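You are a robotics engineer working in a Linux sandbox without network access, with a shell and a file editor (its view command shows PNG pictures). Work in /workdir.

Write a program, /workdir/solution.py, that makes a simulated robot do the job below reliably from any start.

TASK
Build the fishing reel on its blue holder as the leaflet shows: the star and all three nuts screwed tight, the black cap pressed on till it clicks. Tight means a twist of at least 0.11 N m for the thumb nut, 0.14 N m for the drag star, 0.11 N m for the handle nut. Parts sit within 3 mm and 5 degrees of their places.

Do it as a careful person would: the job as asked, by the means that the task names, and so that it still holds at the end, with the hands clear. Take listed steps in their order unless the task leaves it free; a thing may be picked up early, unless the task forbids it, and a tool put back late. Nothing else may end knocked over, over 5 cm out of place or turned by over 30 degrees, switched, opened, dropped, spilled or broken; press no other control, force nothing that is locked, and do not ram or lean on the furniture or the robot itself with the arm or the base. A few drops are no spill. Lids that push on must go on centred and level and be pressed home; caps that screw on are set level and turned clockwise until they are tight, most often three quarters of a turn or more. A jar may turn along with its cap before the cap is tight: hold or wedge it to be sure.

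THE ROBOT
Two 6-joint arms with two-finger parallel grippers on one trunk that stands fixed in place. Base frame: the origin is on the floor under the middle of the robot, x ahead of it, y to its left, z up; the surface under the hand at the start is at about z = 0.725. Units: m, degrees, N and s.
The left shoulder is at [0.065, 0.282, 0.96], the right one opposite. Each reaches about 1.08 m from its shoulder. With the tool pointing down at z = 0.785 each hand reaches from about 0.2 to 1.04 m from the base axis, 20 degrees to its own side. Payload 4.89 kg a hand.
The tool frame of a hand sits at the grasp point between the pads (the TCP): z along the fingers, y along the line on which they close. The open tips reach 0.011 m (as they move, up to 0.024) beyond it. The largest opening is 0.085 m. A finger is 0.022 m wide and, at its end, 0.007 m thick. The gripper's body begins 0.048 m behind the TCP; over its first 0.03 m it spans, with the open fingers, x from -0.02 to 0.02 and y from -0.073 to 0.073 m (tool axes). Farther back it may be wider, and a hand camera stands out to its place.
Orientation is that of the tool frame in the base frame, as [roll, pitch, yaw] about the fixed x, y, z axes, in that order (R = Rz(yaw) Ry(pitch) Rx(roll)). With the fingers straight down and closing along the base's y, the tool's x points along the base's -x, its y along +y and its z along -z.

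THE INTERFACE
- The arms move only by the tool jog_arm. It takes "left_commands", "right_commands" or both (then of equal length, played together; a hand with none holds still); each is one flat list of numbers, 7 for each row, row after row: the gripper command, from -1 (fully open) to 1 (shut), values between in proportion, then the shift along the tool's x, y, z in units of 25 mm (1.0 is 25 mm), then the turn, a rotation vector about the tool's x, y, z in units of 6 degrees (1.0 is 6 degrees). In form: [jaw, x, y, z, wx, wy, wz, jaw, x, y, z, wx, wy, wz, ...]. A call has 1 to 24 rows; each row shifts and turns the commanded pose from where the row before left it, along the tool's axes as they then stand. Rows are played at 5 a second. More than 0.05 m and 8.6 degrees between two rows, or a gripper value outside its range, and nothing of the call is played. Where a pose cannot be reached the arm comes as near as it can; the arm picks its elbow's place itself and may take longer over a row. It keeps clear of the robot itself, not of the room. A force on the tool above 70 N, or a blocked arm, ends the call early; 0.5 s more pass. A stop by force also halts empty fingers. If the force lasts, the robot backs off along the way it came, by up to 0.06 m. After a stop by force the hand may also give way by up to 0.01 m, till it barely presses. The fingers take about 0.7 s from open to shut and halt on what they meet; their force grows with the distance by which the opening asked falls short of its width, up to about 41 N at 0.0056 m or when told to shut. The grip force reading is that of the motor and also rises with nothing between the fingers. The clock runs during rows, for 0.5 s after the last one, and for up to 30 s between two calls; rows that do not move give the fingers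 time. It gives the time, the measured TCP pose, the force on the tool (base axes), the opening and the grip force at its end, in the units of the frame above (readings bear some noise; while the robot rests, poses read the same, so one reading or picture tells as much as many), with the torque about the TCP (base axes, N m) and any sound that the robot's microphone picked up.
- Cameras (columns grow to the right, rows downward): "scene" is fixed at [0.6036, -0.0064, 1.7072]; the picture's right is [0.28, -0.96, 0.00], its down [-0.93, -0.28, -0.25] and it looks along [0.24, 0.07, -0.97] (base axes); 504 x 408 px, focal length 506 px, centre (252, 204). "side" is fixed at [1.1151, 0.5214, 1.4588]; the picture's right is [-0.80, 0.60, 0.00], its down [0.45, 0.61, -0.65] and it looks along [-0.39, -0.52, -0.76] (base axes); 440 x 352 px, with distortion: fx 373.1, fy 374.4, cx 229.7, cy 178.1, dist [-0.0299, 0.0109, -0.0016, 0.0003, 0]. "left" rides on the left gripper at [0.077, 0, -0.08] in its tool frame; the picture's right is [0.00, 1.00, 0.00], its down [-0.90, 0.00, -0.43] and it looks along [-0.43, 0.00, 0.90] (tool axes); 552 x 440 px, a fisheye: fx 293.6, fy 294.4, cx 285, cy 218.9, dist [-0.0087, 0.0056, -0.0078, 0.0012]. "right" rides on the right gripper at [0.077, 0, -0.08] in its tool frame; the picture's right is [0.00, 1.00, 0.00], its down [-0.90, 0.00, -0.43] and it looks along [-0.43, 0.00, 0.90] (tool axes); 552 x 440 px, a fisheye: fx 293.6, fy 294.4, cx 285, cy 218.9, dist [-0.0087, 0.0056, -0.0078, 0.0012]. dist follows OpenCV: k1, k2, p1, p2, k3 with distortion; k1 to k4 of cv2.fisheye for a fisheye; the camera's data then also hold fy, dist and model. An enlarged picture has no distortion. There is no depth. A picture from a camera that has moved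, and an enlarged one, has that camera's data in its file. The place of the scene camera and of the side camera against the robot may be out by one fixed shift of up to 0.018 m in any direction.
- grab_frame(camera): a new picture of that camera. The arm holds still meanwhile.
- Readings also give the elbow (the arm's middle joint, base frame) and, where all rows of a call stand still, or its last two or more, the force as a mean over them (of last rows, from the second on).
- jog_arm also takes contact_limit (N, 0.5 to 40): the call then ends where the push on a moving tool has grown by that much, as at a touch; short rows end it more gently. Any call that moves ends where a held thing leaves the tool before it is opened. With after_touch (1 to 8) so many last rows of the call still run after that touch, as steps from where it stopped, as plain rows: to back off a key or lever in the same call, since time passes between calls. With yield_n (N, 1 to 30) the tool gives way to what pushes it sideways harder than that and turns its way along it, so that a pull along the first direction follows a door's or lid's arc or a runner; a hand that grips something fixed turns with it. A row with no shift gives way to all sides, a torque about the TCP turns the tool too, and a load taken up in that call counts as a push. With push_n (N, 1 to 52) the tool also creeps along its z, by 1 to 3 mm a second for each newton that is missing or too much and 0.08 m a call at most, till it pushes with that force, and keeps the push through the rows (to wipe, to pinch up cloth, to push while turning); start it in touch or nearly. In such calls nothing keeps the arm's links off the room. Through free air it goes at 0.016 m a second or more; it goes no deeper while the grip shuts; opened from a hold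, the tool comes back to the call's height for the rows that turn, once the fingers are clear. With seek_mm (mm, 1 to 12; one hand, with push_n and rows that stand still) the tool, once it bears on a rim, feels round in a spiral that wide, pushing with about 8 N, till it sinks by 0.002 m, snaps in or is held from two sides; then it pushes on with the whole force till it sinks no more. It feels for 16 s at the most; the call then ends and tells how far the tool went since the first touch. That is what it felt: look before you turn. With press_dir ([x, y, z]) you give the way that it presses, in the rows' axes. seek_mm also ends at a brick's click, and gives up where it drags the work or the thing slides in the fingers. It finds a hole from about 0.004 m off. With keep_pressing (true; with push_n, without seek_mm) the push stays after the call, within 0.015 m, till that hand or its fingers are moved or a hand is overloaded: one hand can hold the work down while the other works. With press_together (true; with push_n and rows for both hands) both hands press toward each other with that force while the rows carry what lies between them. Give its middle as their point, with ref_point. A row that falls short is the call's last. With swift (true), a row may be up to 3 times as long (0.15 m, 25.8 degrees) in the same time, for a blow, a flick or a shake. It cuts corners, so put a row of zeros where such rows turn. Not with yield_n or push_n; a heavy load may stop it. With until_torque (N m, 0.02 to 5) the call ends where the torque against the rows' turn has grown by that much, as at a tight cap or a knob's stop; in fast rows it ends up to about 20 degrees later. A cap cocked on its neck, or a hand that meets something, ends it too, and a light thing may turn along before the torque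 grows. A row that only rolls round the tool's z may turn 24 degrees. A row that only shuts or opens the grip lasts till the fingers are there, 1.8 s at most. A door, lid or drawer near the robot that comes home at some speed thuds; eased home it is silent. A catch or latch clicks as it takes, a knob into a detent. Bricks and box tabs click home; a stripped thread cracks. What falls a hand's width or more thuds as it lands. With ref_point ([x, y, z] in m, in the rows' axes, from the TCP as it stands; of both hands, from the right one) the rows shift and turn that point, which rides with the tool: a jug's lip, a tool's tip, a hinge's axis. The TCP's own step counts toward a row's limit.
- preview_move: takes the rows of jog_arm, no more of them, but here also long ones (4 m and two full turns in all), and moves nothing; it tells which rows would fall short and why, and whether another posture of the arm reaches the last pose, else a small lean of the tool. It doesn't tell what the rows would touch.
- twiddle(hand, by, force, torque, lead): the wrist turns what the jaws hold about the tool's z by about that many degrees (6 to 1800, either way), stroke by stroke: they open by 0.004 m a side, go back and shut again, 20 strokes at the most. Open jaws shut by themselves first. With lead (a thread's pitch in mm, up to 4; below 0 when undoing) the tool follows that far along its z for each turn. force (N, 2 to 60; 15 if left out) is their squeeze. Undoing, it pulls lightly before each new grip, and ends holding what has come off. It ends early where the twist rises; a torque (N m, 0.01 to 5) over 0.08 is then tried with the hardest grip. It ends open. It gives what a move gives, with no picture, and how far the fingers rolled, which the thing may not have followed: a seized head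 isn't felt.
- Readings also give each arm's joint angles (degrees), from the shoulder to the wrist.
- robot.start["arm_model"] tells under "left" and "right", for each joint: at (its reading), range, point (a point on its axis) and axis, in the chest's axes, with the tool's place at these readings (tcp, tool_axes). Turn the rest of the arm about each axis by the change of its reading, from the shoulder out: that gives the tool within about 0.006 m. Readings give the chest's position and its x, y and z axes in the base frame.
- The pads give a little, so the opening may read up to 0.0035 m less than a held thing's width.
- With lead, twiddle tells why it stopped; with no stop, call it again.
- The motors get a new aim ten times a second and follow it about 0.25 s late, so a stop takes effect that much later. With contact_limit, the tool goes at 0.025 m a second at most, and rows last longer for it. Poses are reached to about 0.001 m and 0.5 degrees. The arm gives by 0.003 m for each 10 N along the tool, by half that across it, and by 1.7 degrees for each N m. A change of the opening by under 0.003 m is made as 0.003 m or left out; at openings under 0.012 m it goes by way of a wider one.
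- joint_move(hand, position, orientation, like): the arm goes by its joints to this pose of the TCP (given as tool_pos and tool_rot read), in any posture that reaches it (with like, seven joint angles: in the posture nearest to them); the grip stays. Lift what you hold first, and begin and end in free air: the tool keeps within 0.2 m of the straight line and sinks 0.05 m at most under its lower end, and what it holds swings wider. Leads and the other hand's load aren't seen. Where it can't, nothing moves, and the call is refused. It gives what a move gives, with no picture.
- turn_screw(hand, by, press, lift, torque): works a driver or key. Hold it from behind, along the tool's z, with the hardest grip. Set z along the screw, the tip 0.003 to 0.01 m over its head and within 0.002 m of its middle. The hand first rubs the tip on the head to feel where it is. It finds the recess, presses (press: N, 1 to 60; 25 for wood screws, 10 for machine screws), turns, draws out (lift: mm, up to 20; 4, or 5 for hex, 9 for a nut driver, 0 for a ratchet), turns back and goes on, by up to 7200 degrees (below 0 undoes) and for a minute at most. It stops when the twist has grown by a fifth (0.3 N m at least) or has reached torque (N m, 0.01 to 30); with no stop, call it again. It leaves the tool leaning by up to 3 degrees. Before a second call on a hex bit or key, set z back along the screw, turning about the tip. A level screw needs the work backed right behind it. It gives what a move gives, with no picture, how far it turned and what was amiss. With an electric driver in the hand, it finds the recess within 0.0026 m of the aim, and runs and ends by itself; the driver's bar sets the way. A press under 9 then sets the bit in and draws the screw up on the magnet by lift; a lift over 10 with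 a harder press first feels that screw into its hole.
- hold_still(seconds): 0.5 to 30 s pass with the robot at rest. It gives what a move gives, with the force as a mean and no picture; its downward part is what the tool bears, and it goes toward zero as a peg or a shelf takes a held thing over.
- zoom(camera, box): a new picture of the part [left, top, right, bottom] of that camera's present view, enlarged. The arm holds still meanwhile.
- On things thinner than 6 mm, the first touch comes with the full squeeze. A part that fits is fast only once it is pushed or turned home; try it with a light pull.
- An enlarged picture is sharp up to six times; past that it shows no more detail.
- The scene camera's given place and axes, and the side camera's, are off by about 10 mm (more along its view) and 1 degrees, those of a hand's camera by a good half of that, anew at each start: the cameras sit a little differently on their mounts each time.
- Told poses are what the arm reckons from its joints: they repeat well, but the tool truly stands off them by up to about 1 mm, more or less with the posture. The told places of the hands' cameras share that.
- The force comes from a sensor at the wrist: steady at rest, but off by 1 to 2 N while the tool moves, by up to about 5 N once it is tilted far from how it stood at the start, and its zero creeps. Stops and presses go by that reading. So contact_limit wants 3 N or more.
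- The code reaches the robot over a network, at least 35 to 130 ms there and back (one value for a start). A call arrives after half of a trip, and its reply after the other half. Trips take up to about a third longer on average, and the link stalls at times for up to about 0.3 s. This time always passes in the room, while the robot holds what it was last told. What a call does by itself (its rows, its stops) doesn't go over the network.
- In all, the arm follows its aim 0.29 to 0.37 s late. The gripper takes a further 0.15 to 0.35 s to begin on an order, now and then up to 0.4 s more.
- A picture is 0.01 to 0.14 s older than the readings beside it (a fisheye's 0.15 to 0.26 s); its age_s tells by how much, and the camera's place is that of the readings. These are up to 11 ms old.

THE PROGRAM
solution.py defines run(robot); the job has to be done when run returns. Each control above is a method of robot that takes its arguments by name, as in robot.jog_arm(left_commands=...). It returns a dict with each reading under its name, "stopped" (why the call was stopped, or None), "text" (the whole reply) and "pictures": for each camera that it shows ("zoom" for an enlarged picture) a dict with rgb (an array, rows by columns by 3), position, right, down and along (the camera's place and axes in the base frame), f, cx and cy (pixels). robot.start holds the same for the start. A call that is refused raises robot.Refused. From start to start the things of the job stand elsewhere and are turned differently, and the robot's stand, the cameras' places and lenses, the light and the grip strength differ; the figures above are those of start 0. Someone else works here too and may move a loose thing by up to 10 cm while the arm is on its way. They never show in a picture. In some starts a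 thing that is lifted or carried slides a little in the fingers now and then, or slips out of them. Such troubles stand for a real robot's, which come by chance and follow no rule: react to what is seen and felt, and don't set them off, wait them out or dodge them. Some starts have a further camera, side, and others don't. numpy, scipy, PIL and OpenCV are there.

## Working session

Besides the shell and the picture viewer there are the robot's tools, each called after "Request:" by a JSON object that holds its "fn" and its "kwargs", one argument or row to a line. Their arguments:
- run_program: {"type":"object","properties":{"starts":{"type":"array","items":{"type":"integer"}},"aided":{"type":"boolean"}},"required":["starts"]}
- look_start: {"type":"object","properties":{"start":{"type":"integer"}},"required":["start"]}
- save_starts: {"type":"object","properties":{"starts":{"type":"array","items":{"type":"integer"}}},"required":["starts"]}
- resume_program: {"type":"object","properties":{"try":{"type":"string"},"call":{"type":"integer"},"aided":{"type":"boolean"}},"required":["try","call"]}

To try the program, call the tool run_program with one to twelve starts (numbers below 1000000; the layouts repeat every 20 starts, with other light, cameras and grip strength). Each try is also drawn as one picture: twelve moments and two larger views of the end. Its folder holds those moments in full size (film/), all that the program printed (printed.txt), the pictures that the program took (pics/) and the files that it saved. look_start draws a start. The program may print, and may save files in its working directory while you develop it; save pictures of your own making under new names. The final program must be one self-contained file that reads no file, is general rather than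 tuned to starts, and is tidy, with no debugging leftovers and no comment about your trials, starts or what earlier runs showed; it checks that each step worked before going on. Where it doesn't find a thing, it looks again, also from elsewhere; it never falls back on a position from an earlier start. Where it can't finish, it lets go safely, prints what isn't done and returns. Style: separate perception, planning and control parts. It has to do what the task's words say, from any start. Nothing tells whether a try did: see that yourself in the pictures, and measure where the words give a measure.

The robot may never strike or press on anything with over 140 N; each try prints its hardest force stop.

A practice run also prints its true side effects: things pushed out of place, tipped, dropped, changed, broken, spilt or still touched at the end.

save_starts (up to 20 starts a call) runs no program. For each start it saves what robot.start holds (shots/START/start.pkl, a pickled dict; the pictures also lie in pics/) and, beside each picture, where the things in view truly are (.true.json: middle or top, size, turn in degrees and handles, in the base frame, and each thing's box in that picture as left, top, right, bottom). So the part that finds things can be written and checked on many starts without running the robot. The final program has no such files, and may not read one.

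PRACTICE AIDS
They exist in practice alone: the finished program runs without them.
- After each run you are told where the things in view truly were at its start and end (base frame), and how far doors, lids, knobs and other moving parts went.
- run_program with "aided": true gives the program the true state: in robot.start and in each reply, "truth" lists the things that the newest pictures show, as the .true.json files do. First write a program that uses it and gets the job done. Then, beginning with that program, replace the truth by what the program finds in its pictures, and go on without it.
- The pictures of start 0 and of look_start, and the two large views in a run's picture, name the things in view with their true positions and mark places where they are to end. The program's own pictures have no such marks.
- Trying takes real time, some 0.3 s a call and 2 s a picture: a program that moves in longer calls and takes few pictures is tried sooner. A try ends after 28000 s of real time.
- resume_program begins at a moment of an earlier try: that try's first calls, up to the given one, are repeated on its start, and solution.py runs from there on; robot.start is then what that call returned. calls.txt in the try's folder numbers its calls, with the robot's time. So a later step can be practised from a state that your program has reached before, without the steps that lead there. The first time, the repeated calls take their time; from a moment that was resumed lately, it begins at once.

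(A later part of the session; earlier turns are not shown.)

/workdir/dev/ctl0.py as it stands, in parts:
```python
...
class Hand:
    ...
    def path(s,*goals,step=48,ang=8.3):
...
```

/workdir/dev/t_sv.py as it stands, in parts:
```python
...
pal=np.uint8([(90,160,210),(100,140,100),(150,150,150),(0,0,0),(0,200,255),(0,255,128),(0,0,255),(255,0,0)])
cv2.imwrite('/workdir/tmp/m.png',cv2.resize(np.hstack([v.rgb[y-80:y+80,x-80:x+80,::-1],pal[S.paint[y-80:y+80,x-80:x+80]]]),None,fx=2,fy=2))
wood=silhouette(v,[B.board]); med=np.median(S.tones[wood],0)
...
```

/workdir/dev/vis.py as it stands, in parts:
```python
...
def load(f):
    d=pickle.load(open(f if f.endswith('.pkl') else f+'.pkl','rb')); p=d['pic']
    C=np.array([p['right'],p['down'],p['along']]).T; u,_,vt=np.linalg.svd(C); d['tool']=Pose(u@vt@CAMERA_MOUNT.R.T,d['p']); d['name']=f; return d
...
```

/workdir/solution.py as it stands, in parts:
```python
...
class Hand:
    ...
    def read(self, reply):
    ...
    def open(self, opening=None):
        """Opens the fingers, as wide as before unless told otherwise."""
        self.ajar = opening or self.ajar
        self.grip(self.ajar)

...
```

Request:
{"fn": "run_program", "kwargs": {
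  "starts": [262,263,264,266,268,269,270,272,275,357]
}}

```text
start 262: the program ran to its end; ended at 1632 s after 1125 calls; force stops 0; side effects: none; picture: runs/032_start262/film.png
truly, at the start (base frame, m): braid spool middle [0.816, 0.099, 0.765], turned 20.0 degrees; drive plate middle [0.85, 0.241, 0.786], turned -90.0 degrees; pinion middle [0.723, 0.136, 0.744], turned 10.0 degrees; ratchet wheel middle [0.76, 0.18, 0.745], turned -90.0 degrees; main gear middle [0.76, 0.255, 0.747], turned -90.0 degrees; carbon washer middle [0.68, 0.27, 0.746], turned -90.0 degrees; steel washer middle [0.68, 0.146, 0.746], turned -90.0 degrees; carbon washer middle [0.68, 0.208, 0.746], turned -90.0 degrees; steel washer middle [0.68, 0.084, 0.746], turned -90.0 degrees; spacer sleeve middle [0.721, 0.096, 0.747], turned -154.0 degrees; side cover middle [0.848, -0.146, 0.757], turned 104.0 degrees; crank handle middle [0.852, -0.307, 0.751], turned 149.0 degrees; thumb nut middle [0.871, -0.04, 0.743], turned -137.0 degrees; thumb nut middle [0.713, 0.037, 0.743], turned 1.0 degrees; spool cap middle [0.739, -0.104, 0.744], turned 48.0 degrees; drag star middle [0.76, -0.205, 0.746], turned -90.0 degrees
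truly, at the end (base frame, m): braid spool middle [0.791, 0.0, 0.789], turned 28.0 degrees; drive plate middle [0.791, -0.003, 0.848], turned -91.0 degrees; pinion middle [0.79, 0.0, 0.824], turned -76.0 degrees; ratchet wheel middle [0.791, -0.024, 0.816], turned -159.0 degrees; main gear middle [0.791, -0.023, 0.825], turned -160.0 degrees; carbon washer middle [0.79, -0.024, 0.834], turned -150.0 degrees; steel washer middle [0.791, -0.024, 0.836], turned -141.0 degrees; carbon washer middle [0.791, -0.023, 0.831], turned -158.0 degrees; steel washer middle [0.79, -0.023, 0.833], turned -137.0 degrees; spacer sleeve middle [0.791, -0.023, 0.847], turned -136.0 degrees; side cover middle [0.791, -0.003, 0.833], turned -91.0 degrees; crank handle middle [0.791, -0.023, 0.883], turned -93.0 degrees; thumb nut middle [0.824, 0.006, 0.849], turned 125.0 degrees; thumb nut middle [0.757, 0.007, 0.849], turned -10.0 degrees; spool cap middle [0.791, 0.0, 0.85], turned 127.0 degrees; drag star middle [0.791, -0.024, 0.864], turned -64.0 degrees

start 263: the program ran to its end; ended at 1532 s after 1090 calls; force stops 0; side effects: none; picture: runs/032_start263/film.png
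truly, at the start (base frame, m): braid spool middle [0.775, 0.016, 0.765], turned 100.0 degrees; drive plate middle [0.85, 0.142, 0.786], turned -90.0 degrees; pinion middle [0.921, -0.193, 0.732], turned -178.0 degrees; ratchet wheel middle [0.76, 0.08, 0.745], turned -90.0 degrees; main gear middle [0.76, 0.155, 0.747], turned -90.0 degrees; carbon washer middle [0.68, 0.17, 0.746], turned -90.0 degrees; steel washer middle [0.68, 0.046, 0.746], turned -90.0 degrees; carbon washer middle [0.68, 0.108, 0.746], turned -90.0 degrees; steel washer middle [0.68, -0.016, 0.746], turned -90.0 degrees; spacer sleeve middle [0.678, -0.08, 0.747], turned -90.0 degrees; side cover middle [0.848, -0.231, 0.757], turned -90.0 degrees; crank handle middle [0.777, -0.429, 0.75], turned 65.0 degrees; thumb nut middle [0.754, -0.194, 0.743], turned 69.0 degrees; thumb nut middle [0.696, -0.145, 0.743], turned 69.0 degrees; spool cap middle [0.899, -0.351, 0.744], turned -120.0 degrees; drag star middle [0.76, -0.305, 0.746], turned -90.0 degrees
truly, at the end (base frame, m): braid spool middle [0.791, -0.099, 0.789], turned 79.0 degrees; drive plate middle [0.791, -0.104, 0.848], turned -90.0 degrees; pinion middle [0.791, -0.1, 0.824], turned -109.0 degrees; ratchet wheel middle [0.791, -0.124, 0.816], turned -51.0 degrees; main gear middle [0.791, -0.124, 0.825], turned -50.0 degrees; carbon washer middle [0.791, -0.124, 0.834], turned -73.0 degrees; steel washer middle [0.791, -0.124, 0.836], turned -48.0 degrees; carbon washer middle [0.791, -0.124, 0.831], turned -51.0 degrees; steel washer middle [0.791, -0.124, 0.833], turned -45.0 degrees; spacer sleeve middle [0.791, -0.124, 0.847], turned -160.0 degrees; side cover middle [0.791, -0.104, 0.833], turned -90.0 degrees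; crank handle middle [0.791, -0.124, 0.883], turned 89.0 degrees; thumb nut middle [0.824, -0.094, 0.849], turned 79.0 degrees; thumb nut middle [0.757, -0.093, 0.849], turned 91.0 degrees; spool cap middle [0.791, -0.1, 0.85], turned -52.0 degrees; drag star middle [0.791, -0.124, 0.864], turned -79.0 degrees

start 264: the program ran to its end; ended at 1578 s after 1109 calls; force stops 0; side effects: none; picture: runs/032_start264/film.png
truly, at the start (base frame, m): braid spool middle [0.855, 0.225, 0.765], turned -90.0 degrees; drive plate middle [0.85, 0.341, 0.786], turned -90.0 degrees; pinion middle [0.666, -0.018, 0.744], turned 97.0 degrees; ratchet wheel middle [0.76, 0.28, 0.745], turned -90.0 degrees; main gear middle [0.76, 0.355, 0.747], turned -90.0 degrees; carbon washer middle [0.68, 0.37, 0.746], turned -90.0 degrees; steel washer middle [0.68, 0.246, 0.746], turned -90.0 degrees; carbon washer middle [0.68, 0.308, 0.746], turned -90.0 degrees; steel washer middle [0.68, 0.184, 0.746], turned -90.0 degrees; spacer sleeve middle [0.702, 0.128, 0.747], turned -38.0 degrees; side cover middle [0.874, -0.008, 0.757], turned -91.0 degrees; crank handle middle [0.751, -0.18, 0.751], turned 9.0 degrees; thumb nut middle [0.692, -0.058, 0.743], turned 173.0 degrees; thumb nut middle [0.72, 0.207, 0.743], turned -169.0 degrees; spool cap middle [0.709, -0.114, 0.744], turned -99.0 degrees; drag star middle [0.76, -0.105, 0.746], turned -90.0 degrees
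truly, at the end (base frame, m): braid spool middle [0.791, 0.1, 0.789], turned -100.0 degrees; drive plate middle [0.791, 0.096, 0.848], turned -90.0 degrees; pinion middle [0.791, 0.099, 0.824], turned 39.0 degrees; ratchet wheel middle [0.791, 0.075, 0.816], turned -175.0 degrees; main gear middle [0.791, 0.075, 0.825], turned -171.0 degrees; carbon washer middle [0.792, 0.075, 0.834], turned -163.0 degrees; steel washer middle [0.792, 0.075, 0.836], turned -137.0 degrees; carbon washer middle [0.791, 0.076, 0.831], turned -159.0 degrees; steel washer middle [0.792, 0.075, 0.833], turned -135.0 degrees; spacer sleeve middle [0.792, 0.075, 0.847], turned -107.0 degrees; side cover middle [0.791, 0.096, 0.833], turned -90.0 degrees; crank handle middle [0.792, 0.075, 0.883], turned 88.0 degrees; thumb nut middle [0.824, 0.105, 0.849], turned -179.0 degrees; thumb nut middle [0.757, 0.106, 0.849], turned 180.0 degrees; spool cap middle [0.791, 0.099, 0.85], turned -139.0 degrees; drag star middle [0.791, 0.075, 0.864], turned -92.0 degrees

start 266: the program ran to its end; ended at 1661 s after 1085 calls; force stops 0; side effects: none; picture: runs/032_start266/film.png
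truly, at the start (base frame, m): braid spool middle [0.855, 0.125, 0.765], turned -90.0 degrees; drive plate middle [0.85, 0.241, 0.786], turned -90.0 degrees; pinion middle [0.759, 0.087, 0.744], turned -176.0 degrees; ratchet wheel middle [0.76, 0.18, 0.745], turned -90.0 degrees; main gear middle [0.76, 0.255, 0.747], turned -90.0 degrees; carbon washer middle [0.68, 0.27, 0.746], turned -90.0 degrees; steel washer middle [0.68, 0.146, 0.746], turned -90.0 degrees; carbon washer middle [0.68, 0.208, 0.746], turned -90.0 degrees; steel washer middle [0.68, 0.084, 0.746], turned -90.0 degrees; spacer sleeve middle [0.695, -0.015, 0.747], turned 31.0 degrees; side cover middle [0.838, -0.152, 0.757], turned 88.0 degrees; crank handle middle [0.871, -0.288, 0.751], turned 61.0 degrees; thumb nut middle [0.723, 0.113, 0.743], turned -168.0 degrees; thumb nut middle [0.698, -0.115, 0.743], turned -65.0 degrees; spool cap middle [0.769, -0.301, 0.744], turned -88.0 degrees; drag star middle [0.76, -0.205, 0.746], turned -90.0 degrees
truly, at the end (base frame, m): braid spool middle [0.79, 0.0, 0.789], turned -80.0 degrees; drive plate middle [0.79, -0.004, 0.848], turned -90.0 degrees; pinion middle [0.79, 0.0, 0.824], turned -162.0 degrees; ratchet wheel middle [0.79, -0.025, 0.816], turned -138.0 degrees; main gear middle [0.79, -0.025, 0.825], turned -160.0 degrees; carbon washer middle [0.79, -0.025, 0.834], turned -150.0 degrees; steel washer middle [0.79, -0.025, 0.836], turned -72.0 degrees; carbon washer middle [0.789, -0.025, 0.831], turned -159.0 degrees; steel washer middle [0.789, -0.025, 0.833], turned -141.0 degrees; spacer sleeve middle [0.789, -0.025, 0.847], turned 1.0 degrees; side cover middle [0.79, -0.004, 0.833], turned -90.0 degrees; crank handle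 middle [0.79, -0.025, 0.883], turned 89.0 degrees; thumb nut middle [0.757, 0.006, 0.849], turned 166.0 degrees; thumb nut middle [0.824, 0.005, 0.849], turned -66.0 degrees; spool cap middle [0.79, -0.001, 0.85], turned -48.0 degrees; drag star middle [0.79, -0.025, 0.864], turned -64.0 degrees

start 268: the program ran to its end; ended at 1882 s after 1298 calls; force stops 0; side effects: none; picture: runs/032_start268/film.png
truly, at the start (base frame, m): braid spool middle [0.905, 0.075, 0.765], turned -90.0 degrees; drive plate middle [0.9, 0.191, 0.786], turned -90.0 degrees; pinion middle [0.813, 0.034, 0.744], turned -105.0 degrees; ratchet wheel middle [0.81, 0.13, 0.745], turned -90.0 degrees; main gear middle [0.81, 0.205, 0.747], turned -90.0 degrees; carbon washer middle [0.73, 0.22, 0.746], turned -90.0 degrees; steel washer middle [0.73, 0.096, 0.746], turned -90.0 degrees; carbon washer middle [0.73, 0.158, 0.746], turned -90.0 degrees; steel washer middle [0.73, 0.034, 0.746], turned -90.0 degrees; spacer sleeve middle [0.731, -0.152, 0.747], turned 19.0 degrees; side cover middle [0.97, -0.322, 0.755], turned -95.0 degrees; crank handle middle [0.816, -0.352, 0.751], turned 89.0 degrees; thumb nut middle [0.794, -0.14, 0.743], turned -162.0 degrees; thumb nut middle [0.762, -0.063, 0.743], turned 2.0 degrees; spool cap middle [0.9, -0.209, 0.744], turned 157.0 degrees; drag star middle [0.81, -0.255, 0.746], turned -90.0 degrees
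truly, at the end (base frame, m): braid spool middle [0.841, -0.05, 0.789], turned -81.0 degrees; drive plate middle [0.841, -0.053, 0.848], turned -90.0 degrees; pinion middle [0.841, -0.05, 0.824], turned -139.0 degrees; ratchet wheel middle [0.841, -0.073, 0.816], turned -51.0 degrees; main gear middle [0.841, -0.074, 0.825], turned -90.0 degrees; carbon washer middle [0.841, -0.074, 0.834], turned -63.0 degrees; steel washer middle [0.841, -0.073, 0.836], turned -61.0 degrees; carbon washer middle [0.841, -0.073, 0.831], turned -50.0 degrees; steel washer middle [0.841, -0.073, 0.833], turned -49.0 degrees; spacer sleeve middle [0.841, -0.074, 0.847], turned -21.0 degrees; side cover middle [0.841, -0.053, 0.833], turned -91.0 degrees; crank handle middle [0.841, -0.073, 0.883], turned 88.0 degrees; thumb nut middle [0.874, -0.044, 0.849], turned -132.0 degrees; thumb nut middle [0.807, -0.044, 0.849], turned 7.0 degrees; spool cap middle [0.841, -0.05, 0.85], turned -163.0 degrees; drag star middle [0.841, -0.073, 0.864], turned -123.0 degrees
Step 5, gear: nothing is between the fingers
Step 13, thumb nut: nothing is between the fingers
Step 16, crank: the crank does not sit in its place

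start 269: the program ran to its end; ended at 1579 s after 1071 calls; force stops 0; side effects: none; picture: runs/032_start269/film.png
truly, at the start (base frame, m): braid spool middle [0.836, 0.134, 0.765], turned -13.0 degrees; drive plate middle [0.85, 0.242, 0.786], turned -90.0 degrees; pinion middle [0.713, 0.033, 0.744], turned 138.0 degrees; ratchet wheel middle [0.76, 0.18, 0.745], turned -90.0 degrees; main gear middle [0.76, 0.255, 0.747], turned -90.0 degrees; carbon washer middle [0.68, 0.27, 0.746], turned -90.0 degrees; steel washer middle [0.68, 0.146, 0.746], turned -90.0 degrees; carbon washer middle [0.68, 0.208, 0.746], turned -90.0 degrees; steel washer middle [0.68, 0.084, 0.746], turned -90.0 degrees; spacer sleeve middle [0.776, 0.128, 0.747], turned 96.0 degrees; side cover middle [0.848, -0.131, 0.757], turned -90.0 degrees; crank handle middle [0.771, -0.265, 0.751], turned -11.0 degrees; thumb nut middle [0.669, -0.015, 0.743], turned 83.0 degrees; thumb nut middle [0.885, -0.059, 0.743], turned -178.0 degrees; spool cap middle [0.895, -0.308, 0.744], turned 154.0 degrees; drag star middle [0.76, -0.205, 0.746], turned -90.0 degrees
truly, at the end (base frame, m): braid spool middle [0.791, 0.0, 0.789], turned -5.0 degrees; drive plate middle [0.791, -0.004, 0.848], turned -90.0 degrees; pinion middle [0.791, 0.0, 0.824], turned 58.0 degrees; ratchet wheel middle [0.791, -0.024, 0.816], turned -139.0 degrees; main gear middle [0.791, -0.024, 0.825], turned -160.0 degrees; carbon washer middle [0.791, -0.024, 0.834], turned -151.0 degrees; steel washer middle [0.791, -0.024, 0.836], turned -130.0 degrees; carbon washer middle [0.791, -0.024, 0.831], turned -159.0 degrees; steel washer middle [0.791, -0.024, 0.833], turned -136.0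 degrees; spacer sleeve middle [0.791, -0.025, 0.847], turned 136.0 degrees; side cover middle [0.791, -0.004, 0.833], turned -91.0 degrees; crank handle middle [0.791, -0.024, 0.883], turned 90.0 degrees; thumb nut middle [0.757, 0.006, 0.849], turned 73.0 degrees; thumb nut middle [0.824, 0.006, 0.849], turned -176.0 degrees; spool cap middle [0.791, -0.001, 0.85], turned -117.0 degrees; drag star middle [0.791, -0.024, 0.864], turned -62.0 degrees

start 270: the program ran to its end; ended at 1715 s after 1130 calls; force stops 0; side effects: none; picture: runs/032_start270/film.png
truly, at the start (base frame, m): braid spool middle [0.81, 0.102, 0.765], turned -5.0 degrees; drive plate middle [0.85, 0.241, 0.786], turned -90.0 degrees; pinion middle [0.74, -0.081, 0.744], turned -64.0 degrees; ratchet wheel middle [0.76, 0.18, 0.745], turned -90.0 degrees; main gear middle [0.76, 0.255, 0.747], turned -90.0 degrees; carbon washer middle [0.68, 0.27, 0.746], turned -90.0 degrees; steel washer middle [0.68, 0.146, 0.746], turned -90.0 degrees; carbon washer middle [0.68, 0.208, 0.746], turned -90.0 degrees; steel washer middle [0.68, 0.084, 0.746], turned -90.0 degrees; spacer sleeve middle [0.72, 0.087, 0.747], turned -69.0 degrees; side cover middle [0.878, -0.134, 0.757], turned -82.0 degrees; crank handle middle [0.881, -0.297, 0.751], turned 135.0 degrees; thumb nut middle [0.863, -0.004, 0.743], turned -81.0 degrees; thumb nut middle [0.735, 0.14, 0.743], turned 12.0 degrees; spool cap middle [0.76, -0.125, 0.744], turned -90.0 degrees; drag star middle [0.76, -0.205, 0.746], turned -90.0 degrees
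truly, at the end (base frame, m): braid spool middle [0.79, -0.001, 0.789], turned 6.0 degrees; drive plate middle [0.79, -0.004, 0.848], turned -91.0 degrees; pinion middle [0.79, 0.0, 0.824], turned 20.0 degrees; ratchet wheel middle [0.79, -0.024, 0.816], turned -154.0 degrees; main gear middle [0.79, -0.024, 0.825], turned -160.0 degrees; carbon washer middle [0.79, -0.025, 0.834], turned -151.0 degrees; steel washer middle [0.79, -0.024, 0.836], turned -74.0 degrees; carbon washer middle [0.789, -0.025, 0.831], turned -159.0 degrees; steel washer middle [0.79, -0.024, 0.833], turned -141.0 degrees; spacer sleeve middle [0.79, -0.025, 0.847], turned -60.0 degrees; side cover middle [0.79, -0.004, 0.833], turned -90.0 degrees; crank handle middle [0.79, -0.025, 0.883], turned 90.0 degrees; thumb nut middle [0.824, 0.005, 0.849], turned -90.0 degrees; thumb nut middle [0.757, 0.006, 0.849], turned -10.0 degrees; spool cap middle [0.79, -0.001, 0.85], turned -59.0 degrees; drag star middle [0.79, -0.025, 0.864], turned -64.0 degrees
Step 4, pinion: the pinion does not sit in its place

start 272: the program ran to its end; ended at 1742 s after 1155 calls; force stops 0; side effects: none; picture: runs/032_start272/film.png
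truly, at the start (base frame, m): braid spool middle [0.855, 0.125, 0.765], turned -90.0 degrees; drive plate middle [0.85, 0.241, 0.786], turned -90.0 degrees; pinion middle [0.867, 0.039, 0.744], turned -162.0 degrees; ratchet wheel middle [0.76, 0.18, 0.745], turned -90.0 degrees; main gear middle [0.76, 0.255, 0.747], turned -90.0 degrees; carbon washer middle [0.68, 0.27, 0.746], turned -90.0 degrees; steel washer middle [0.68, 0.146, 0.746], turned -90.0 degrees; carbon washer middle [0.68, 0.208, 0.746], turned -90.0 degrees; steel washer middle [0.68, 0.084, 0.746], turned -90.0 degrees; spacer sleeve middle [0.701, -0.075, 0.747], turned 69.0 degrees; side cover middle [0.738, -0.306, 0.757], turned 124.0 degrees; crank handle middle [0.853, -0.186, 0.751], turned -106.0 degrees; thumb nut middle [0.663, -0.012, 0.743], turned -147.0 degrees; thumb nut middle [0.871, -0.013, 0.743], turned -116.0 degrees; spool cap middle [0.796, -0.145, 0.744], turned -173.0 degrees; drag star middle [0.76, -0.205, 0.746], turned -90.0 degrees
truly, at the end (base frame, m): braid spool middle [0.79, 0.0, 0.789], turned -81.0 degrees; drive plate middle [0.791, -0.003, 0.848], turned -91.0 degrees; pinion middle [0.791, -0.001, 0.824], turned -78.0 degrees; ratchet wheel middle [0.79, -0.024, 0.816], turned -136.0 degrees; main gear middle [0.791, -0.024, 0.825], turned -161.0 degrees; carbon washer middle [0.79, -0.024, 0.834], turned -151.0 degrees; steel washer middle [0.79, -0.024, 0.836], turned -74.0 degrees; carbon washer middle [0.791, -0.024, 0.831], turned -159.0 degrees; steel washer middle [0.79, -0.024, 0.833], turned -61.0 degrees; spacer sleeve middle [0.791, -0.024, 0.847], turned 98.0 degrees; side cover middle [0.791, -0.004, 0.833], turned -91.0 degrees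; crank handle middle [0.79, -0.024, 0.883], turned -92.0 degrees; thumb nut middle [0.757, 0.006, 0.849], turned -157.0 degrees; thumb nut middle [0.824, 0.005, 0.849], turned -112.0 degrees; spool cap middle [0.791, 0.0, 0.85], turned -94.0 degrees; drag star middle [0.79, -0.024, 0.864], turned -63.0 degrees
Step 1, spool: the spool is not where it was

start 275: the program ran to its end; ended at 1666 s after 1136 calls; force stops 0; side effects: none; picture: runs/032_start275/film.png
truly, at the start (base frame, m): braid spool middle [0.905, 0.025, 0.765], turned -90.0 degrees; drive plate middle [0.9, 0.141, 0.786], turned -90.0 degrees; pinion middle [0.913, -0.072, 0.744], turned 120.0 degrees; ratchet wheel middle [0.81, 0.08, 0.745], turned -90.0 degrees; main gear middle [0.81, 0.155, 0.747], turned -90.0 degrees; carbon washer middle [0.73, 0.17, 0.746], turned -90.0 degrees; steel washer middle [0.73, 0.046, 0.746], turned -90.0 degrees; carbon washer middle [0.73, 0.108, 0.746], turned -90.0 degrees; steel washer middle [0.73, -0.016, 0.746], turned -90.0 degrees; spacer sleeve middle [0.756, -0.098, 0.747], turned 148.0 degrees; side cover middle [0.898, -0.231, 0.757], turned -90.0 degrees; crank handle middle [0.799, -0.379, 0.751], turned 28.0 degrees; thumb nut middle [0.831, -0.176, 0.743], turned 62.0 degrees; thumb nut middle [0.76, -0.055, 0.743], turned -122.0 degrees; spool cap middle [0.866, -0.307, 0.744], turned 33.0 degrees; drag star middle [0.81, -0.305, 0.746], turned -90.0 degrees
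truly, at the end (base frame, m): braid spool middle [0.841, -0.1, 0.789], turned -81.0 degrees; drive plate middle [0.841, -0.103, 0.848], turned -91.0 degrees; pinion middle [0.84, -0.1, 0.824], turned -156.0 degrees; ratchet wheel middle [0.84, -0.124, 0.816], turned -50.0 degrees; main gear middle [0.84, -0.123, 0.825], turned -42.0 degrees; carbon washer middle [0.841, -0.123, 0.834], turned -63.0 degrees; steel washer middle [0.841, -0.123, 0.836], turned -48.0 degrees; carbon washer middle [0.841, -0.123, 0.831], turned -51.0 degrees; steel washer middle [0.84, -0.123, 0.833], turned -45.0 degrees; spacer sleeve middle [0.84, -0.124, 0.847], turned 137.0 degrees; side cover middle [0.841, -0.103, 0.833], turned -91.0 degrees; crank handle middle [0.84, -0.124, 0.883], turned 88.0 degrees; thumb nut middle [0.874, -0.095, 0.849], turned -6.0 degrees; thumb nut middle [0.807, -0.094, 0.849], turned -121.0 degrees; spool cap middle [0.841, -0.1, 0.85], turned 88.0 degrees; drag star middle [0.84, -0.124, 0.864], turned -73.0 degrees
Step 4, pinion: the pinion is not to be seen on its shaft
Step 14, cap: the cap is not where it was

start 357: the program ran to its end; ended at 1687 s after 1148 calls; force stops 0; side effects: none; picture: runs/032_start357/film.png
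truly, at the start (base frame, m): braid spool middle [0.905, 0.025, 0.765], turned -90.0 degrees; drive plate middle [0.9, 0.142, 0.786], turned -90.0 degrees; pinion middle [0.878, -0.029, 0.744], turned 80.0 degrees; ratchet wheel middle [0.81, 0.08, 0.745], turned -90.0 degrees; main gear middle [0.81, 0.155, 0.747], turned -90.0 degrees; carbon washer middle [0.73, 0.17, 0.746], turned -90.0 degrees; steel washer middle [0.73, 0.046, 0.746], turned -90.0 degrees; carbon washer middle [0.73, 0.108, 0.746], turned -90.0 degrees; steel washer middle [0.73, -0.016, 0.746], turned -90.0 degrees; spacer sleeve middle [0.792, 0.029, 0.747], turned 33.0 degrees; side cover middle [0.905, -0.226, 0.757], turned -73.0 degrees; crank handle middle [0.807, -0.41, 0.751], turned -173.0 degrees; thumb nut middle [0.724, -0.092, 0.743], turned 95.0 degrees; thumb nut middle [0.811, -0.188, 0.743], turned 85.0 degrees; spool cap middle [0.973, -0.301, 0.737], turned -94.0 degrees; drag star middle [0.81, -0.305, 0.746], turned -90.0 degrees
truly, at the end (base frame, m): braid spool middle [0.84, -0.099, 0.789], turned -80.0 degrees; drive plate middle [0.841, -0.103, 0.848], turned -90.0 degrees; pinion middle [0.84, -0.099, 0.824], turned 121.0 degrees; ratchet wheel middle [0.84, -0.123, 0.816], turned -49.0 degrees; main gear middle [0.841, -0.123, 0.825], turned -51.0 degrees; carbon washer middle [0.841, -0.123, 0.834], turned -73.0 degrees; steel washer middle [0.841, -0.123, 0.836], turned -58.0 degrees; carbon washer middle [0.84, -0.124, 0.831], turned -38.0 degrees; steel washer middle [0.841, -0.123, 0.833], turned -35.0 degrees; spacer sleeve middle [0.84, -0.123, 0.847], turned 37.0 degrees; side cover middle [0.841, -0.103, 0.833], turned -90.0 degrees; crank handle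 middle [0.841, -0.123, 0.883], turned -91.0 degrees; thumb nut middle [0.807, -0.093, 0.849], turned 53.0 degrees; thumb nut middle [0.874, -0.093, 0.849], turned 13.0 degrees; spool cap middle [0.841, -0.099, 0.85], turned -10.0 degrees; drag star middle [0.841, -0.123, 0.864], turned -71.0 degrees
```

```bash
cd /workdir; cmp solution.py dev/solution_032.py && echo same; python3 - <<'E'
import glob,cv2,numpy as np
ims=[]
for d in sorted(glob.glob('runs/032_start*')):
    z=sorted(glob.glob(d+'/pics/*_zoom.png'),key=lambda f:int(f.split('/')[-1].split('_')[0]))
    im=cv2.imread(z[-1]); im=cv2.resize(im,(380,int(380*im.shape[0]/im.shape[1])))
    c=np.zeros((380,380,3),np.uint8); c[:min(380,im.shape[0])]=im[:380]
    cv2.putText(c,d[-3:]+' '+z[-1].split('/')[-1],(4,18),0,0.6,(0,255,255),2); ims.append(c)
    print(d,len(z),z[-1],repr(open(d+'/printed.txt').read()))
cv2.imwrite('tmp/m.png',np.vstack([np.hstack(ims[:5]),np.hstack(ims[5:])]))
E
ls runs/032_start268 runs/032_start268/film; tail -12 runs/032_start268/calls.txt | cut -c1-250
```

```text
same
runs/032_start262 216 runs/032_start262/pics/1181_zoom.png ''
runs/032_start263 222 runs/032_start263/pics/1145_zoom.png ''
runs/032_start264 205 runs/032_start264/pics/1165_zoom.png ''
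runs/032_start266 207 runs/032_start266/pics/1144_zoom.png ''
runs/032_start268 277 runs/032_start268/pics/1356_zoom.png 'Step 5, gear: nothing is between the fingers\nStep 13, thumb nut: nothing is between the fingers\nStep 16, crank: the crank does not sit in its place\n'
runs/032_start269 210 runs/032_start269/pics/1129_zoom.png ''
runs/032_start270 215 runs/032_start270/pics/1189_zoom.png 'Step 4, pinion: the pinion does not sit in its place\n'
runs/032_start272 236 runs/032_start272/pics/1214_zoom.png 'Step 1, spool: the spool is not where it was\n'
runs/032_start275 245 runs/032_start275/pics/1193_zoom.png 'Step 4, pinion: the pinion is not to be seen on its shaft\nStep 14, cap: the cap is not where it was\n'
runs/032_start357 229 runs/032_start357/pics/1204_zoom.png ''
runs/032_start268:
calls.txt
film
film.png
pics
printed.txt
solution.py

runs/032_start268/film:
00_0s.png
01_42s.png
02_119s.png
03_191s.png
04_308s.png
05_463s.png
06_706s.png
07_870s.png
08_1070s.png
09_1271s.png
10_1567s.png
11_1882s.png
1287 1868.4 s jog_arm
1288 1869.4 s jog_arm
1289 1870.3 s jog_arm
1290 1871.2 s jog_arm
1291 1872.6 s jog_arm
1292 1873.5 s jog_arm
1293 1873.6 s zoom
1294 1874.7 s jog_arm
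1295 1875.6 s jog_arm
1296 1876.6 s jog_arm
1297 1877.5 s jog_arm
1298 1881.9 s jog_arm
```

View /workdir/tmp/m.png

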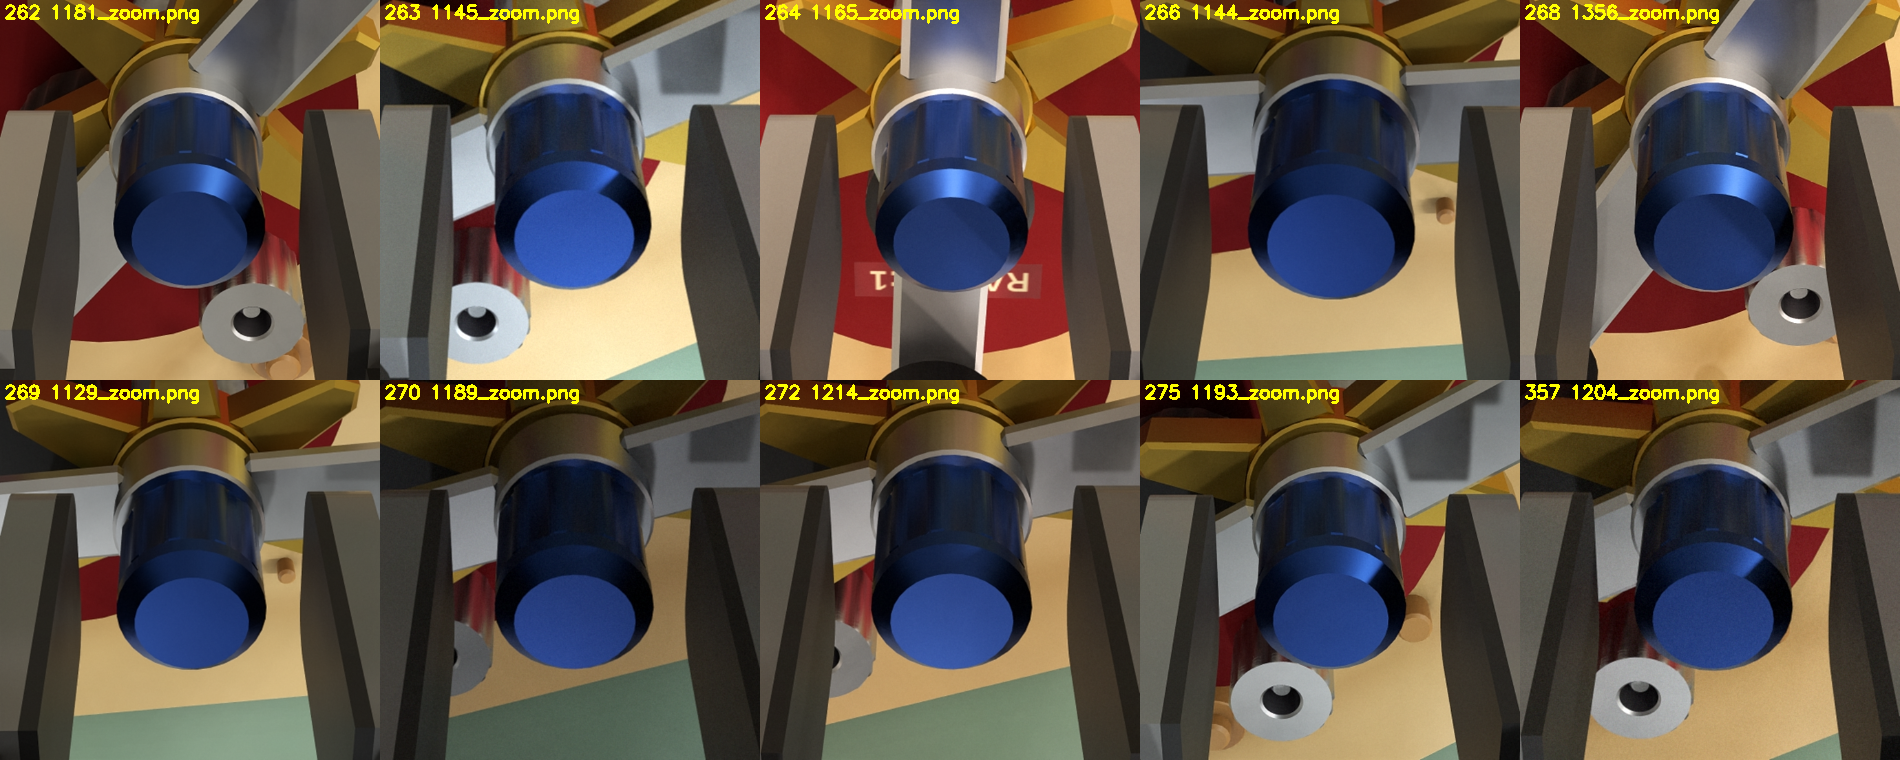

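View /workdir/runs/032_start268/film.png

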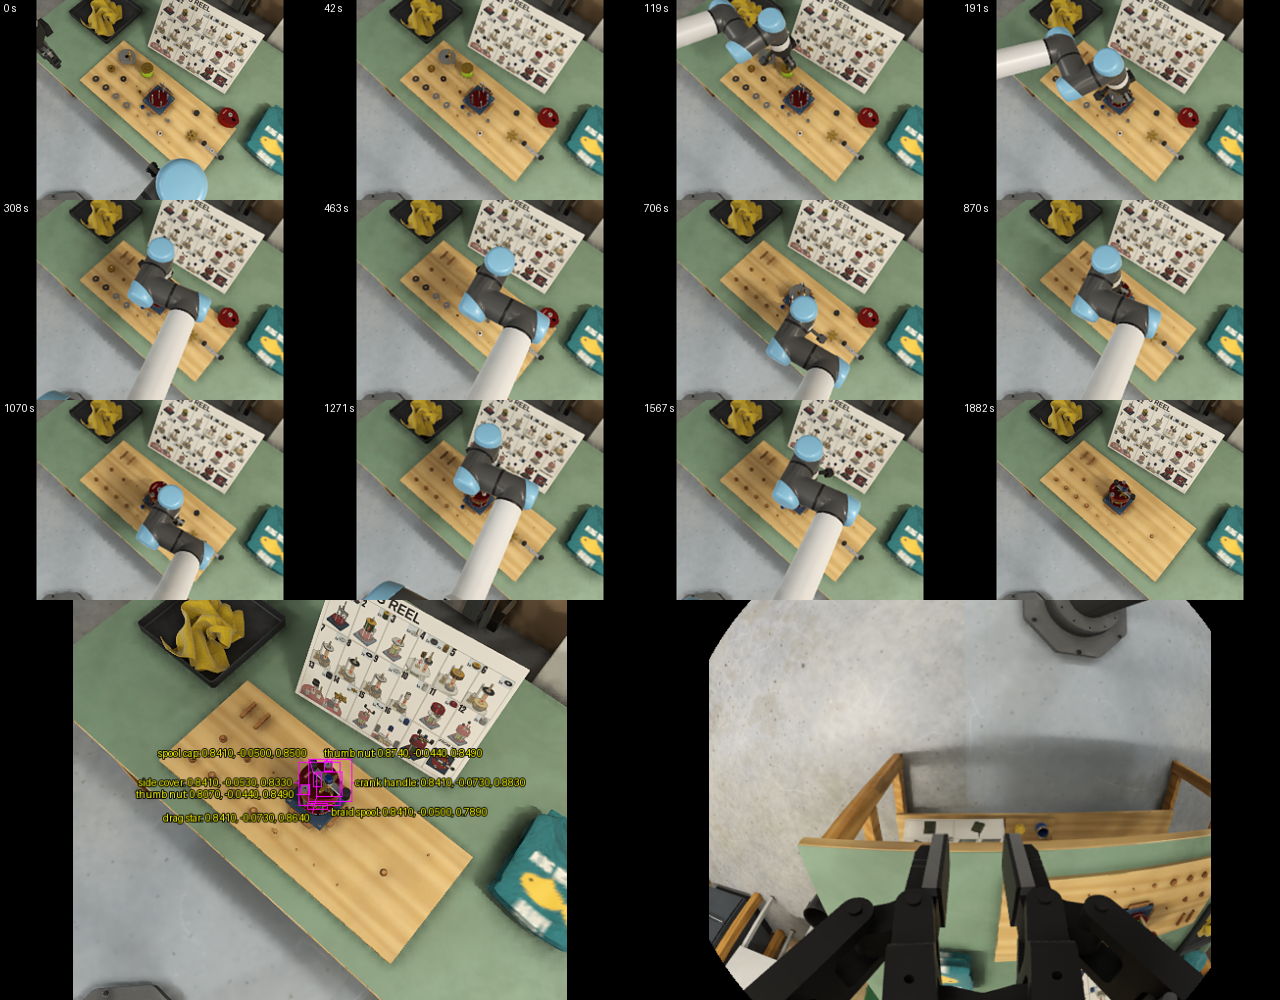

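```bash
cd /workdir; grep -n "nothing is between" -B12 solution.py | head -60; python3 - <<'E'
import glob,json,os
for s in (268,270,275,272):
    d=f'runs/032_start{s}'
    P=sorted(glob.glob(d+'/pics/*.png'),key=lambda f:int(os.path.basename(f).split('_')[0]))
    # runs of scene pictures mark searches
    out=[]
    for f in P:
        j=f[:-4]+'.json'
        try: m=json.load(open(j)); z=m['position'][2]
        except Exception as e: z=-1
        out.append((int(os.path.basename(f).split('_')[0]),'S' if z>1.5 or z<0 else 'h'))
    print(s,[n for i,(n,k) in enumerate(out) if k=='S' and (i==0 or out[i-1][1]!='S')])
E
grep -v "jog_arm$\|zoom$" runs/032_start268/calls.txt | cut -c1-160 | awk '{$1="";$2="";print}' | sort | uniq -c | sort -rn | head
```

```text
1673-                raise Trouble(f"the {self.side} arm did not get there: {stopped or 'out of reach'}")
1674-        return False
1675-
1676-    def holds(self):
1677-        return self.squeeze > 12 and abs(self.opening - self.held) < min(4.0, 0.6 * self.held)
1678-
1679-    def check_hold(self):
1680-        """Raises a trouble if the fingers have lost their hold."""
1681-        if self.held is not None and not self.holds():
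1682-            self.jog([self.aim] * 3, None)
1683-            if self.opening < 2.5:
1684-                self.held = None
1685:                raise Lost("nothing is between the fingers")
268 [0, 0, 57, 265, 791]
270 [0, 0, 56]
275 [0, 0, 56, 237, 829]
272 [0, 4, 57, 125]
      4   s grab_frame
```

```bash
cd /workdir; python3 - <<'E'
import glob,json,os,cv2,numpy as np
def row(s,end,n=6,skip=0):
    d=f'runs/032_start{s}'; out=[]
    P=sorted(glob.glob(d+'/pics/*_zoom.png'),key=lambda f:int(os.path.basename(f).split('_')[0]))
    H=[]
    for f in P:
        m=json.load(open(f[:-4]+'.json'))
        if m['position'][2]<1.5: H.append((int(os.path.basename(f).split('_')[0]),f))
    before=[h for h in H if h[0]<end][-3:]; after=[h for h in H if h[0]>end][:3]
    for k,f in before+after:
        im=cv2.resize(cv2.imread(f),(300,300)); cv2.putText(im,f'{s} {k}',(4,18),0,0.6,(0,255,255),2); out.append(im)
    return np.hstack(out)
cv2.imwrite('tmp/m.png',np.vstack([row(268,265),row(268,791),row(275,237),row(275,829)]))
E
```

```text
(no output)
```

View /workdir/tmp/m.png

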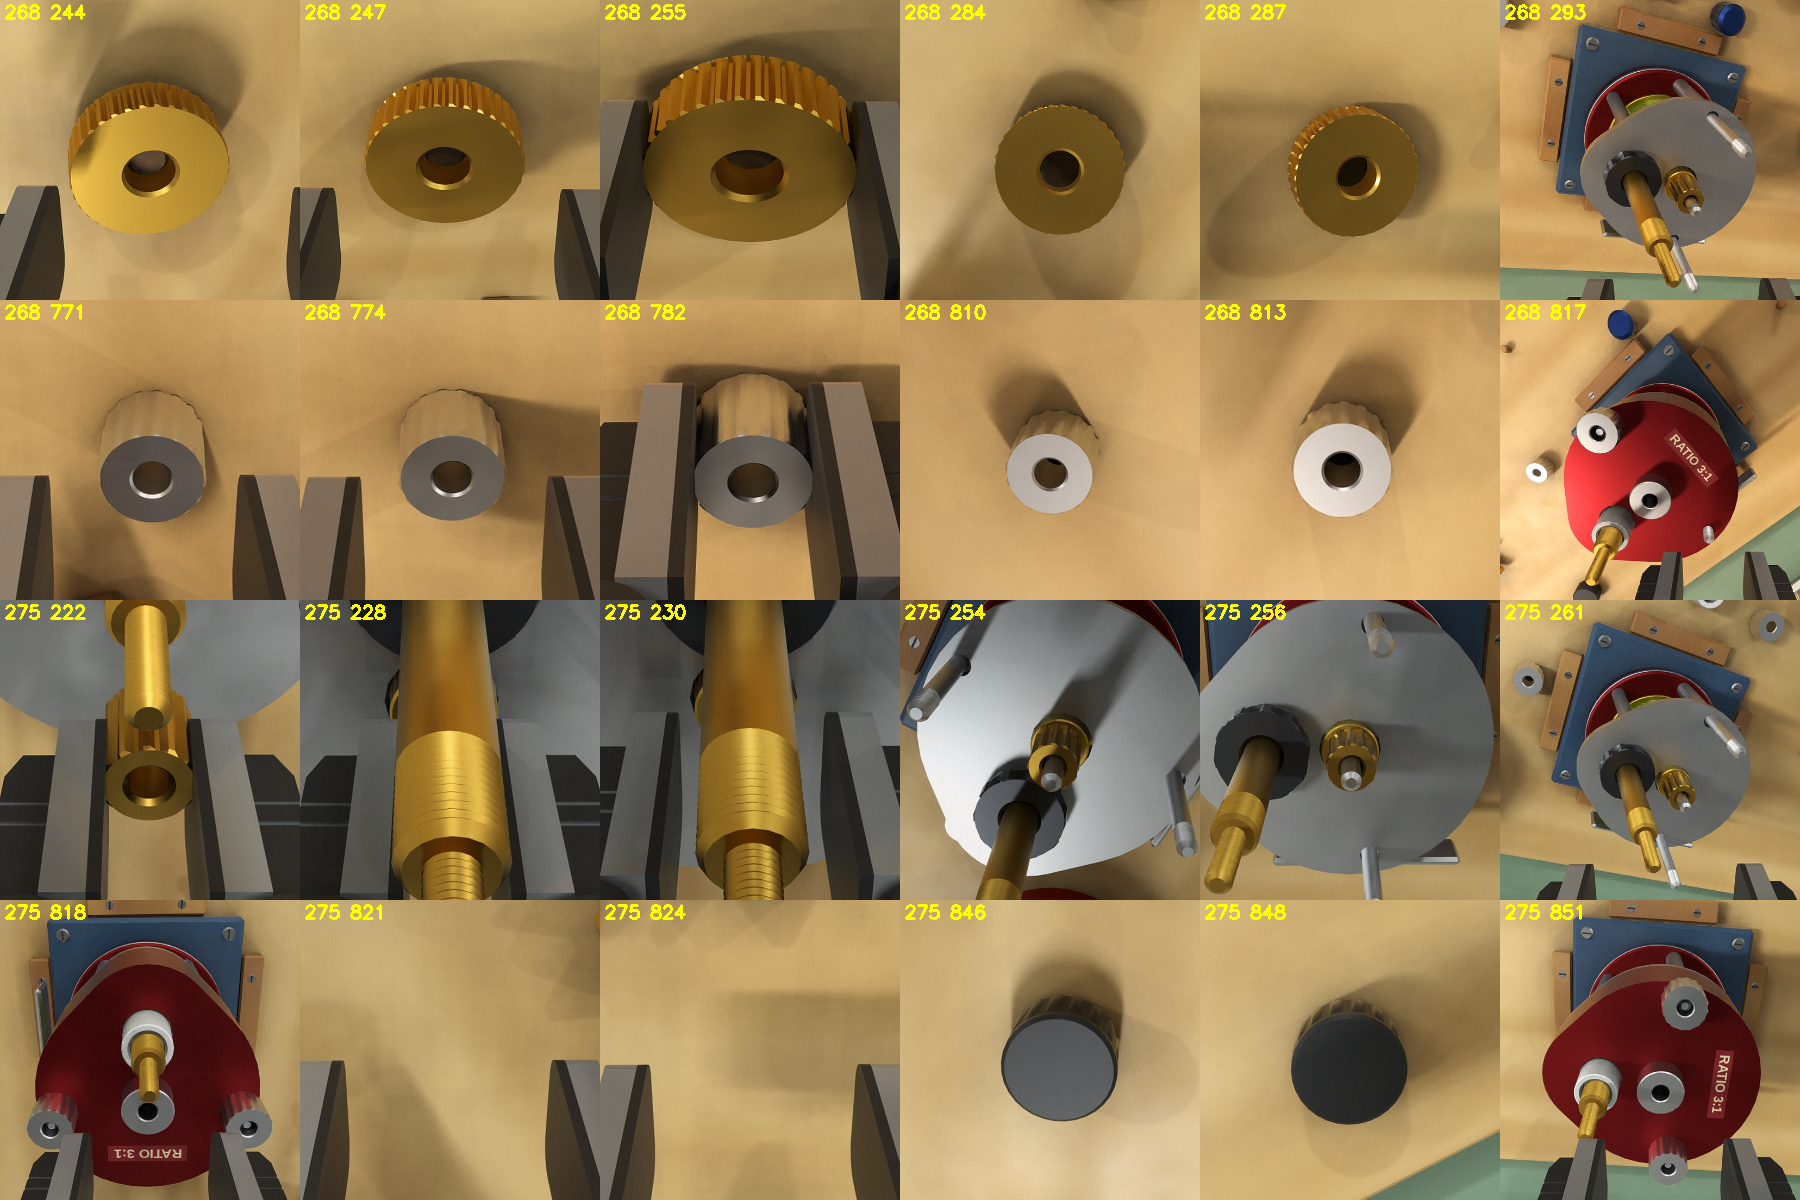

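```bash
cd /workdir; cmp solution.py runs/032_start357/solution.py && echo "same as the one that ran"; wc -l solution.py; grep -n "^import\|^from" solution.py; grep -n -i "truth\|pickle\|imwrite\|imread\|np\.load\|np\.save\|debug\|todo\|trial\|earlier run\|start [0-9]" solution.py; grep -n "print(" solution.py
```

```text
same as the one that ran
2303 solution.py
7:import re
8:from contextlib import suppress
9:from dataclasses import dataclass, field, replace
10:from functools import cached_property, lru_cache
11:from itertools import islice, product, takewhile
13:import cv2
14:import numpy as np
15:from scipy.optimize import least_squares, linprog
16:from scipy.spatial import ConvexHull
17:from scipy.spatial.transform import Rotation
2284:                print(f"Step {number + 1}, {step.kind}: {trouble}")
2297:            print(f"Stopped: {trouble}.  Not done: {', '.join(step.kind for step in LEAFLET[done:])}.")
```

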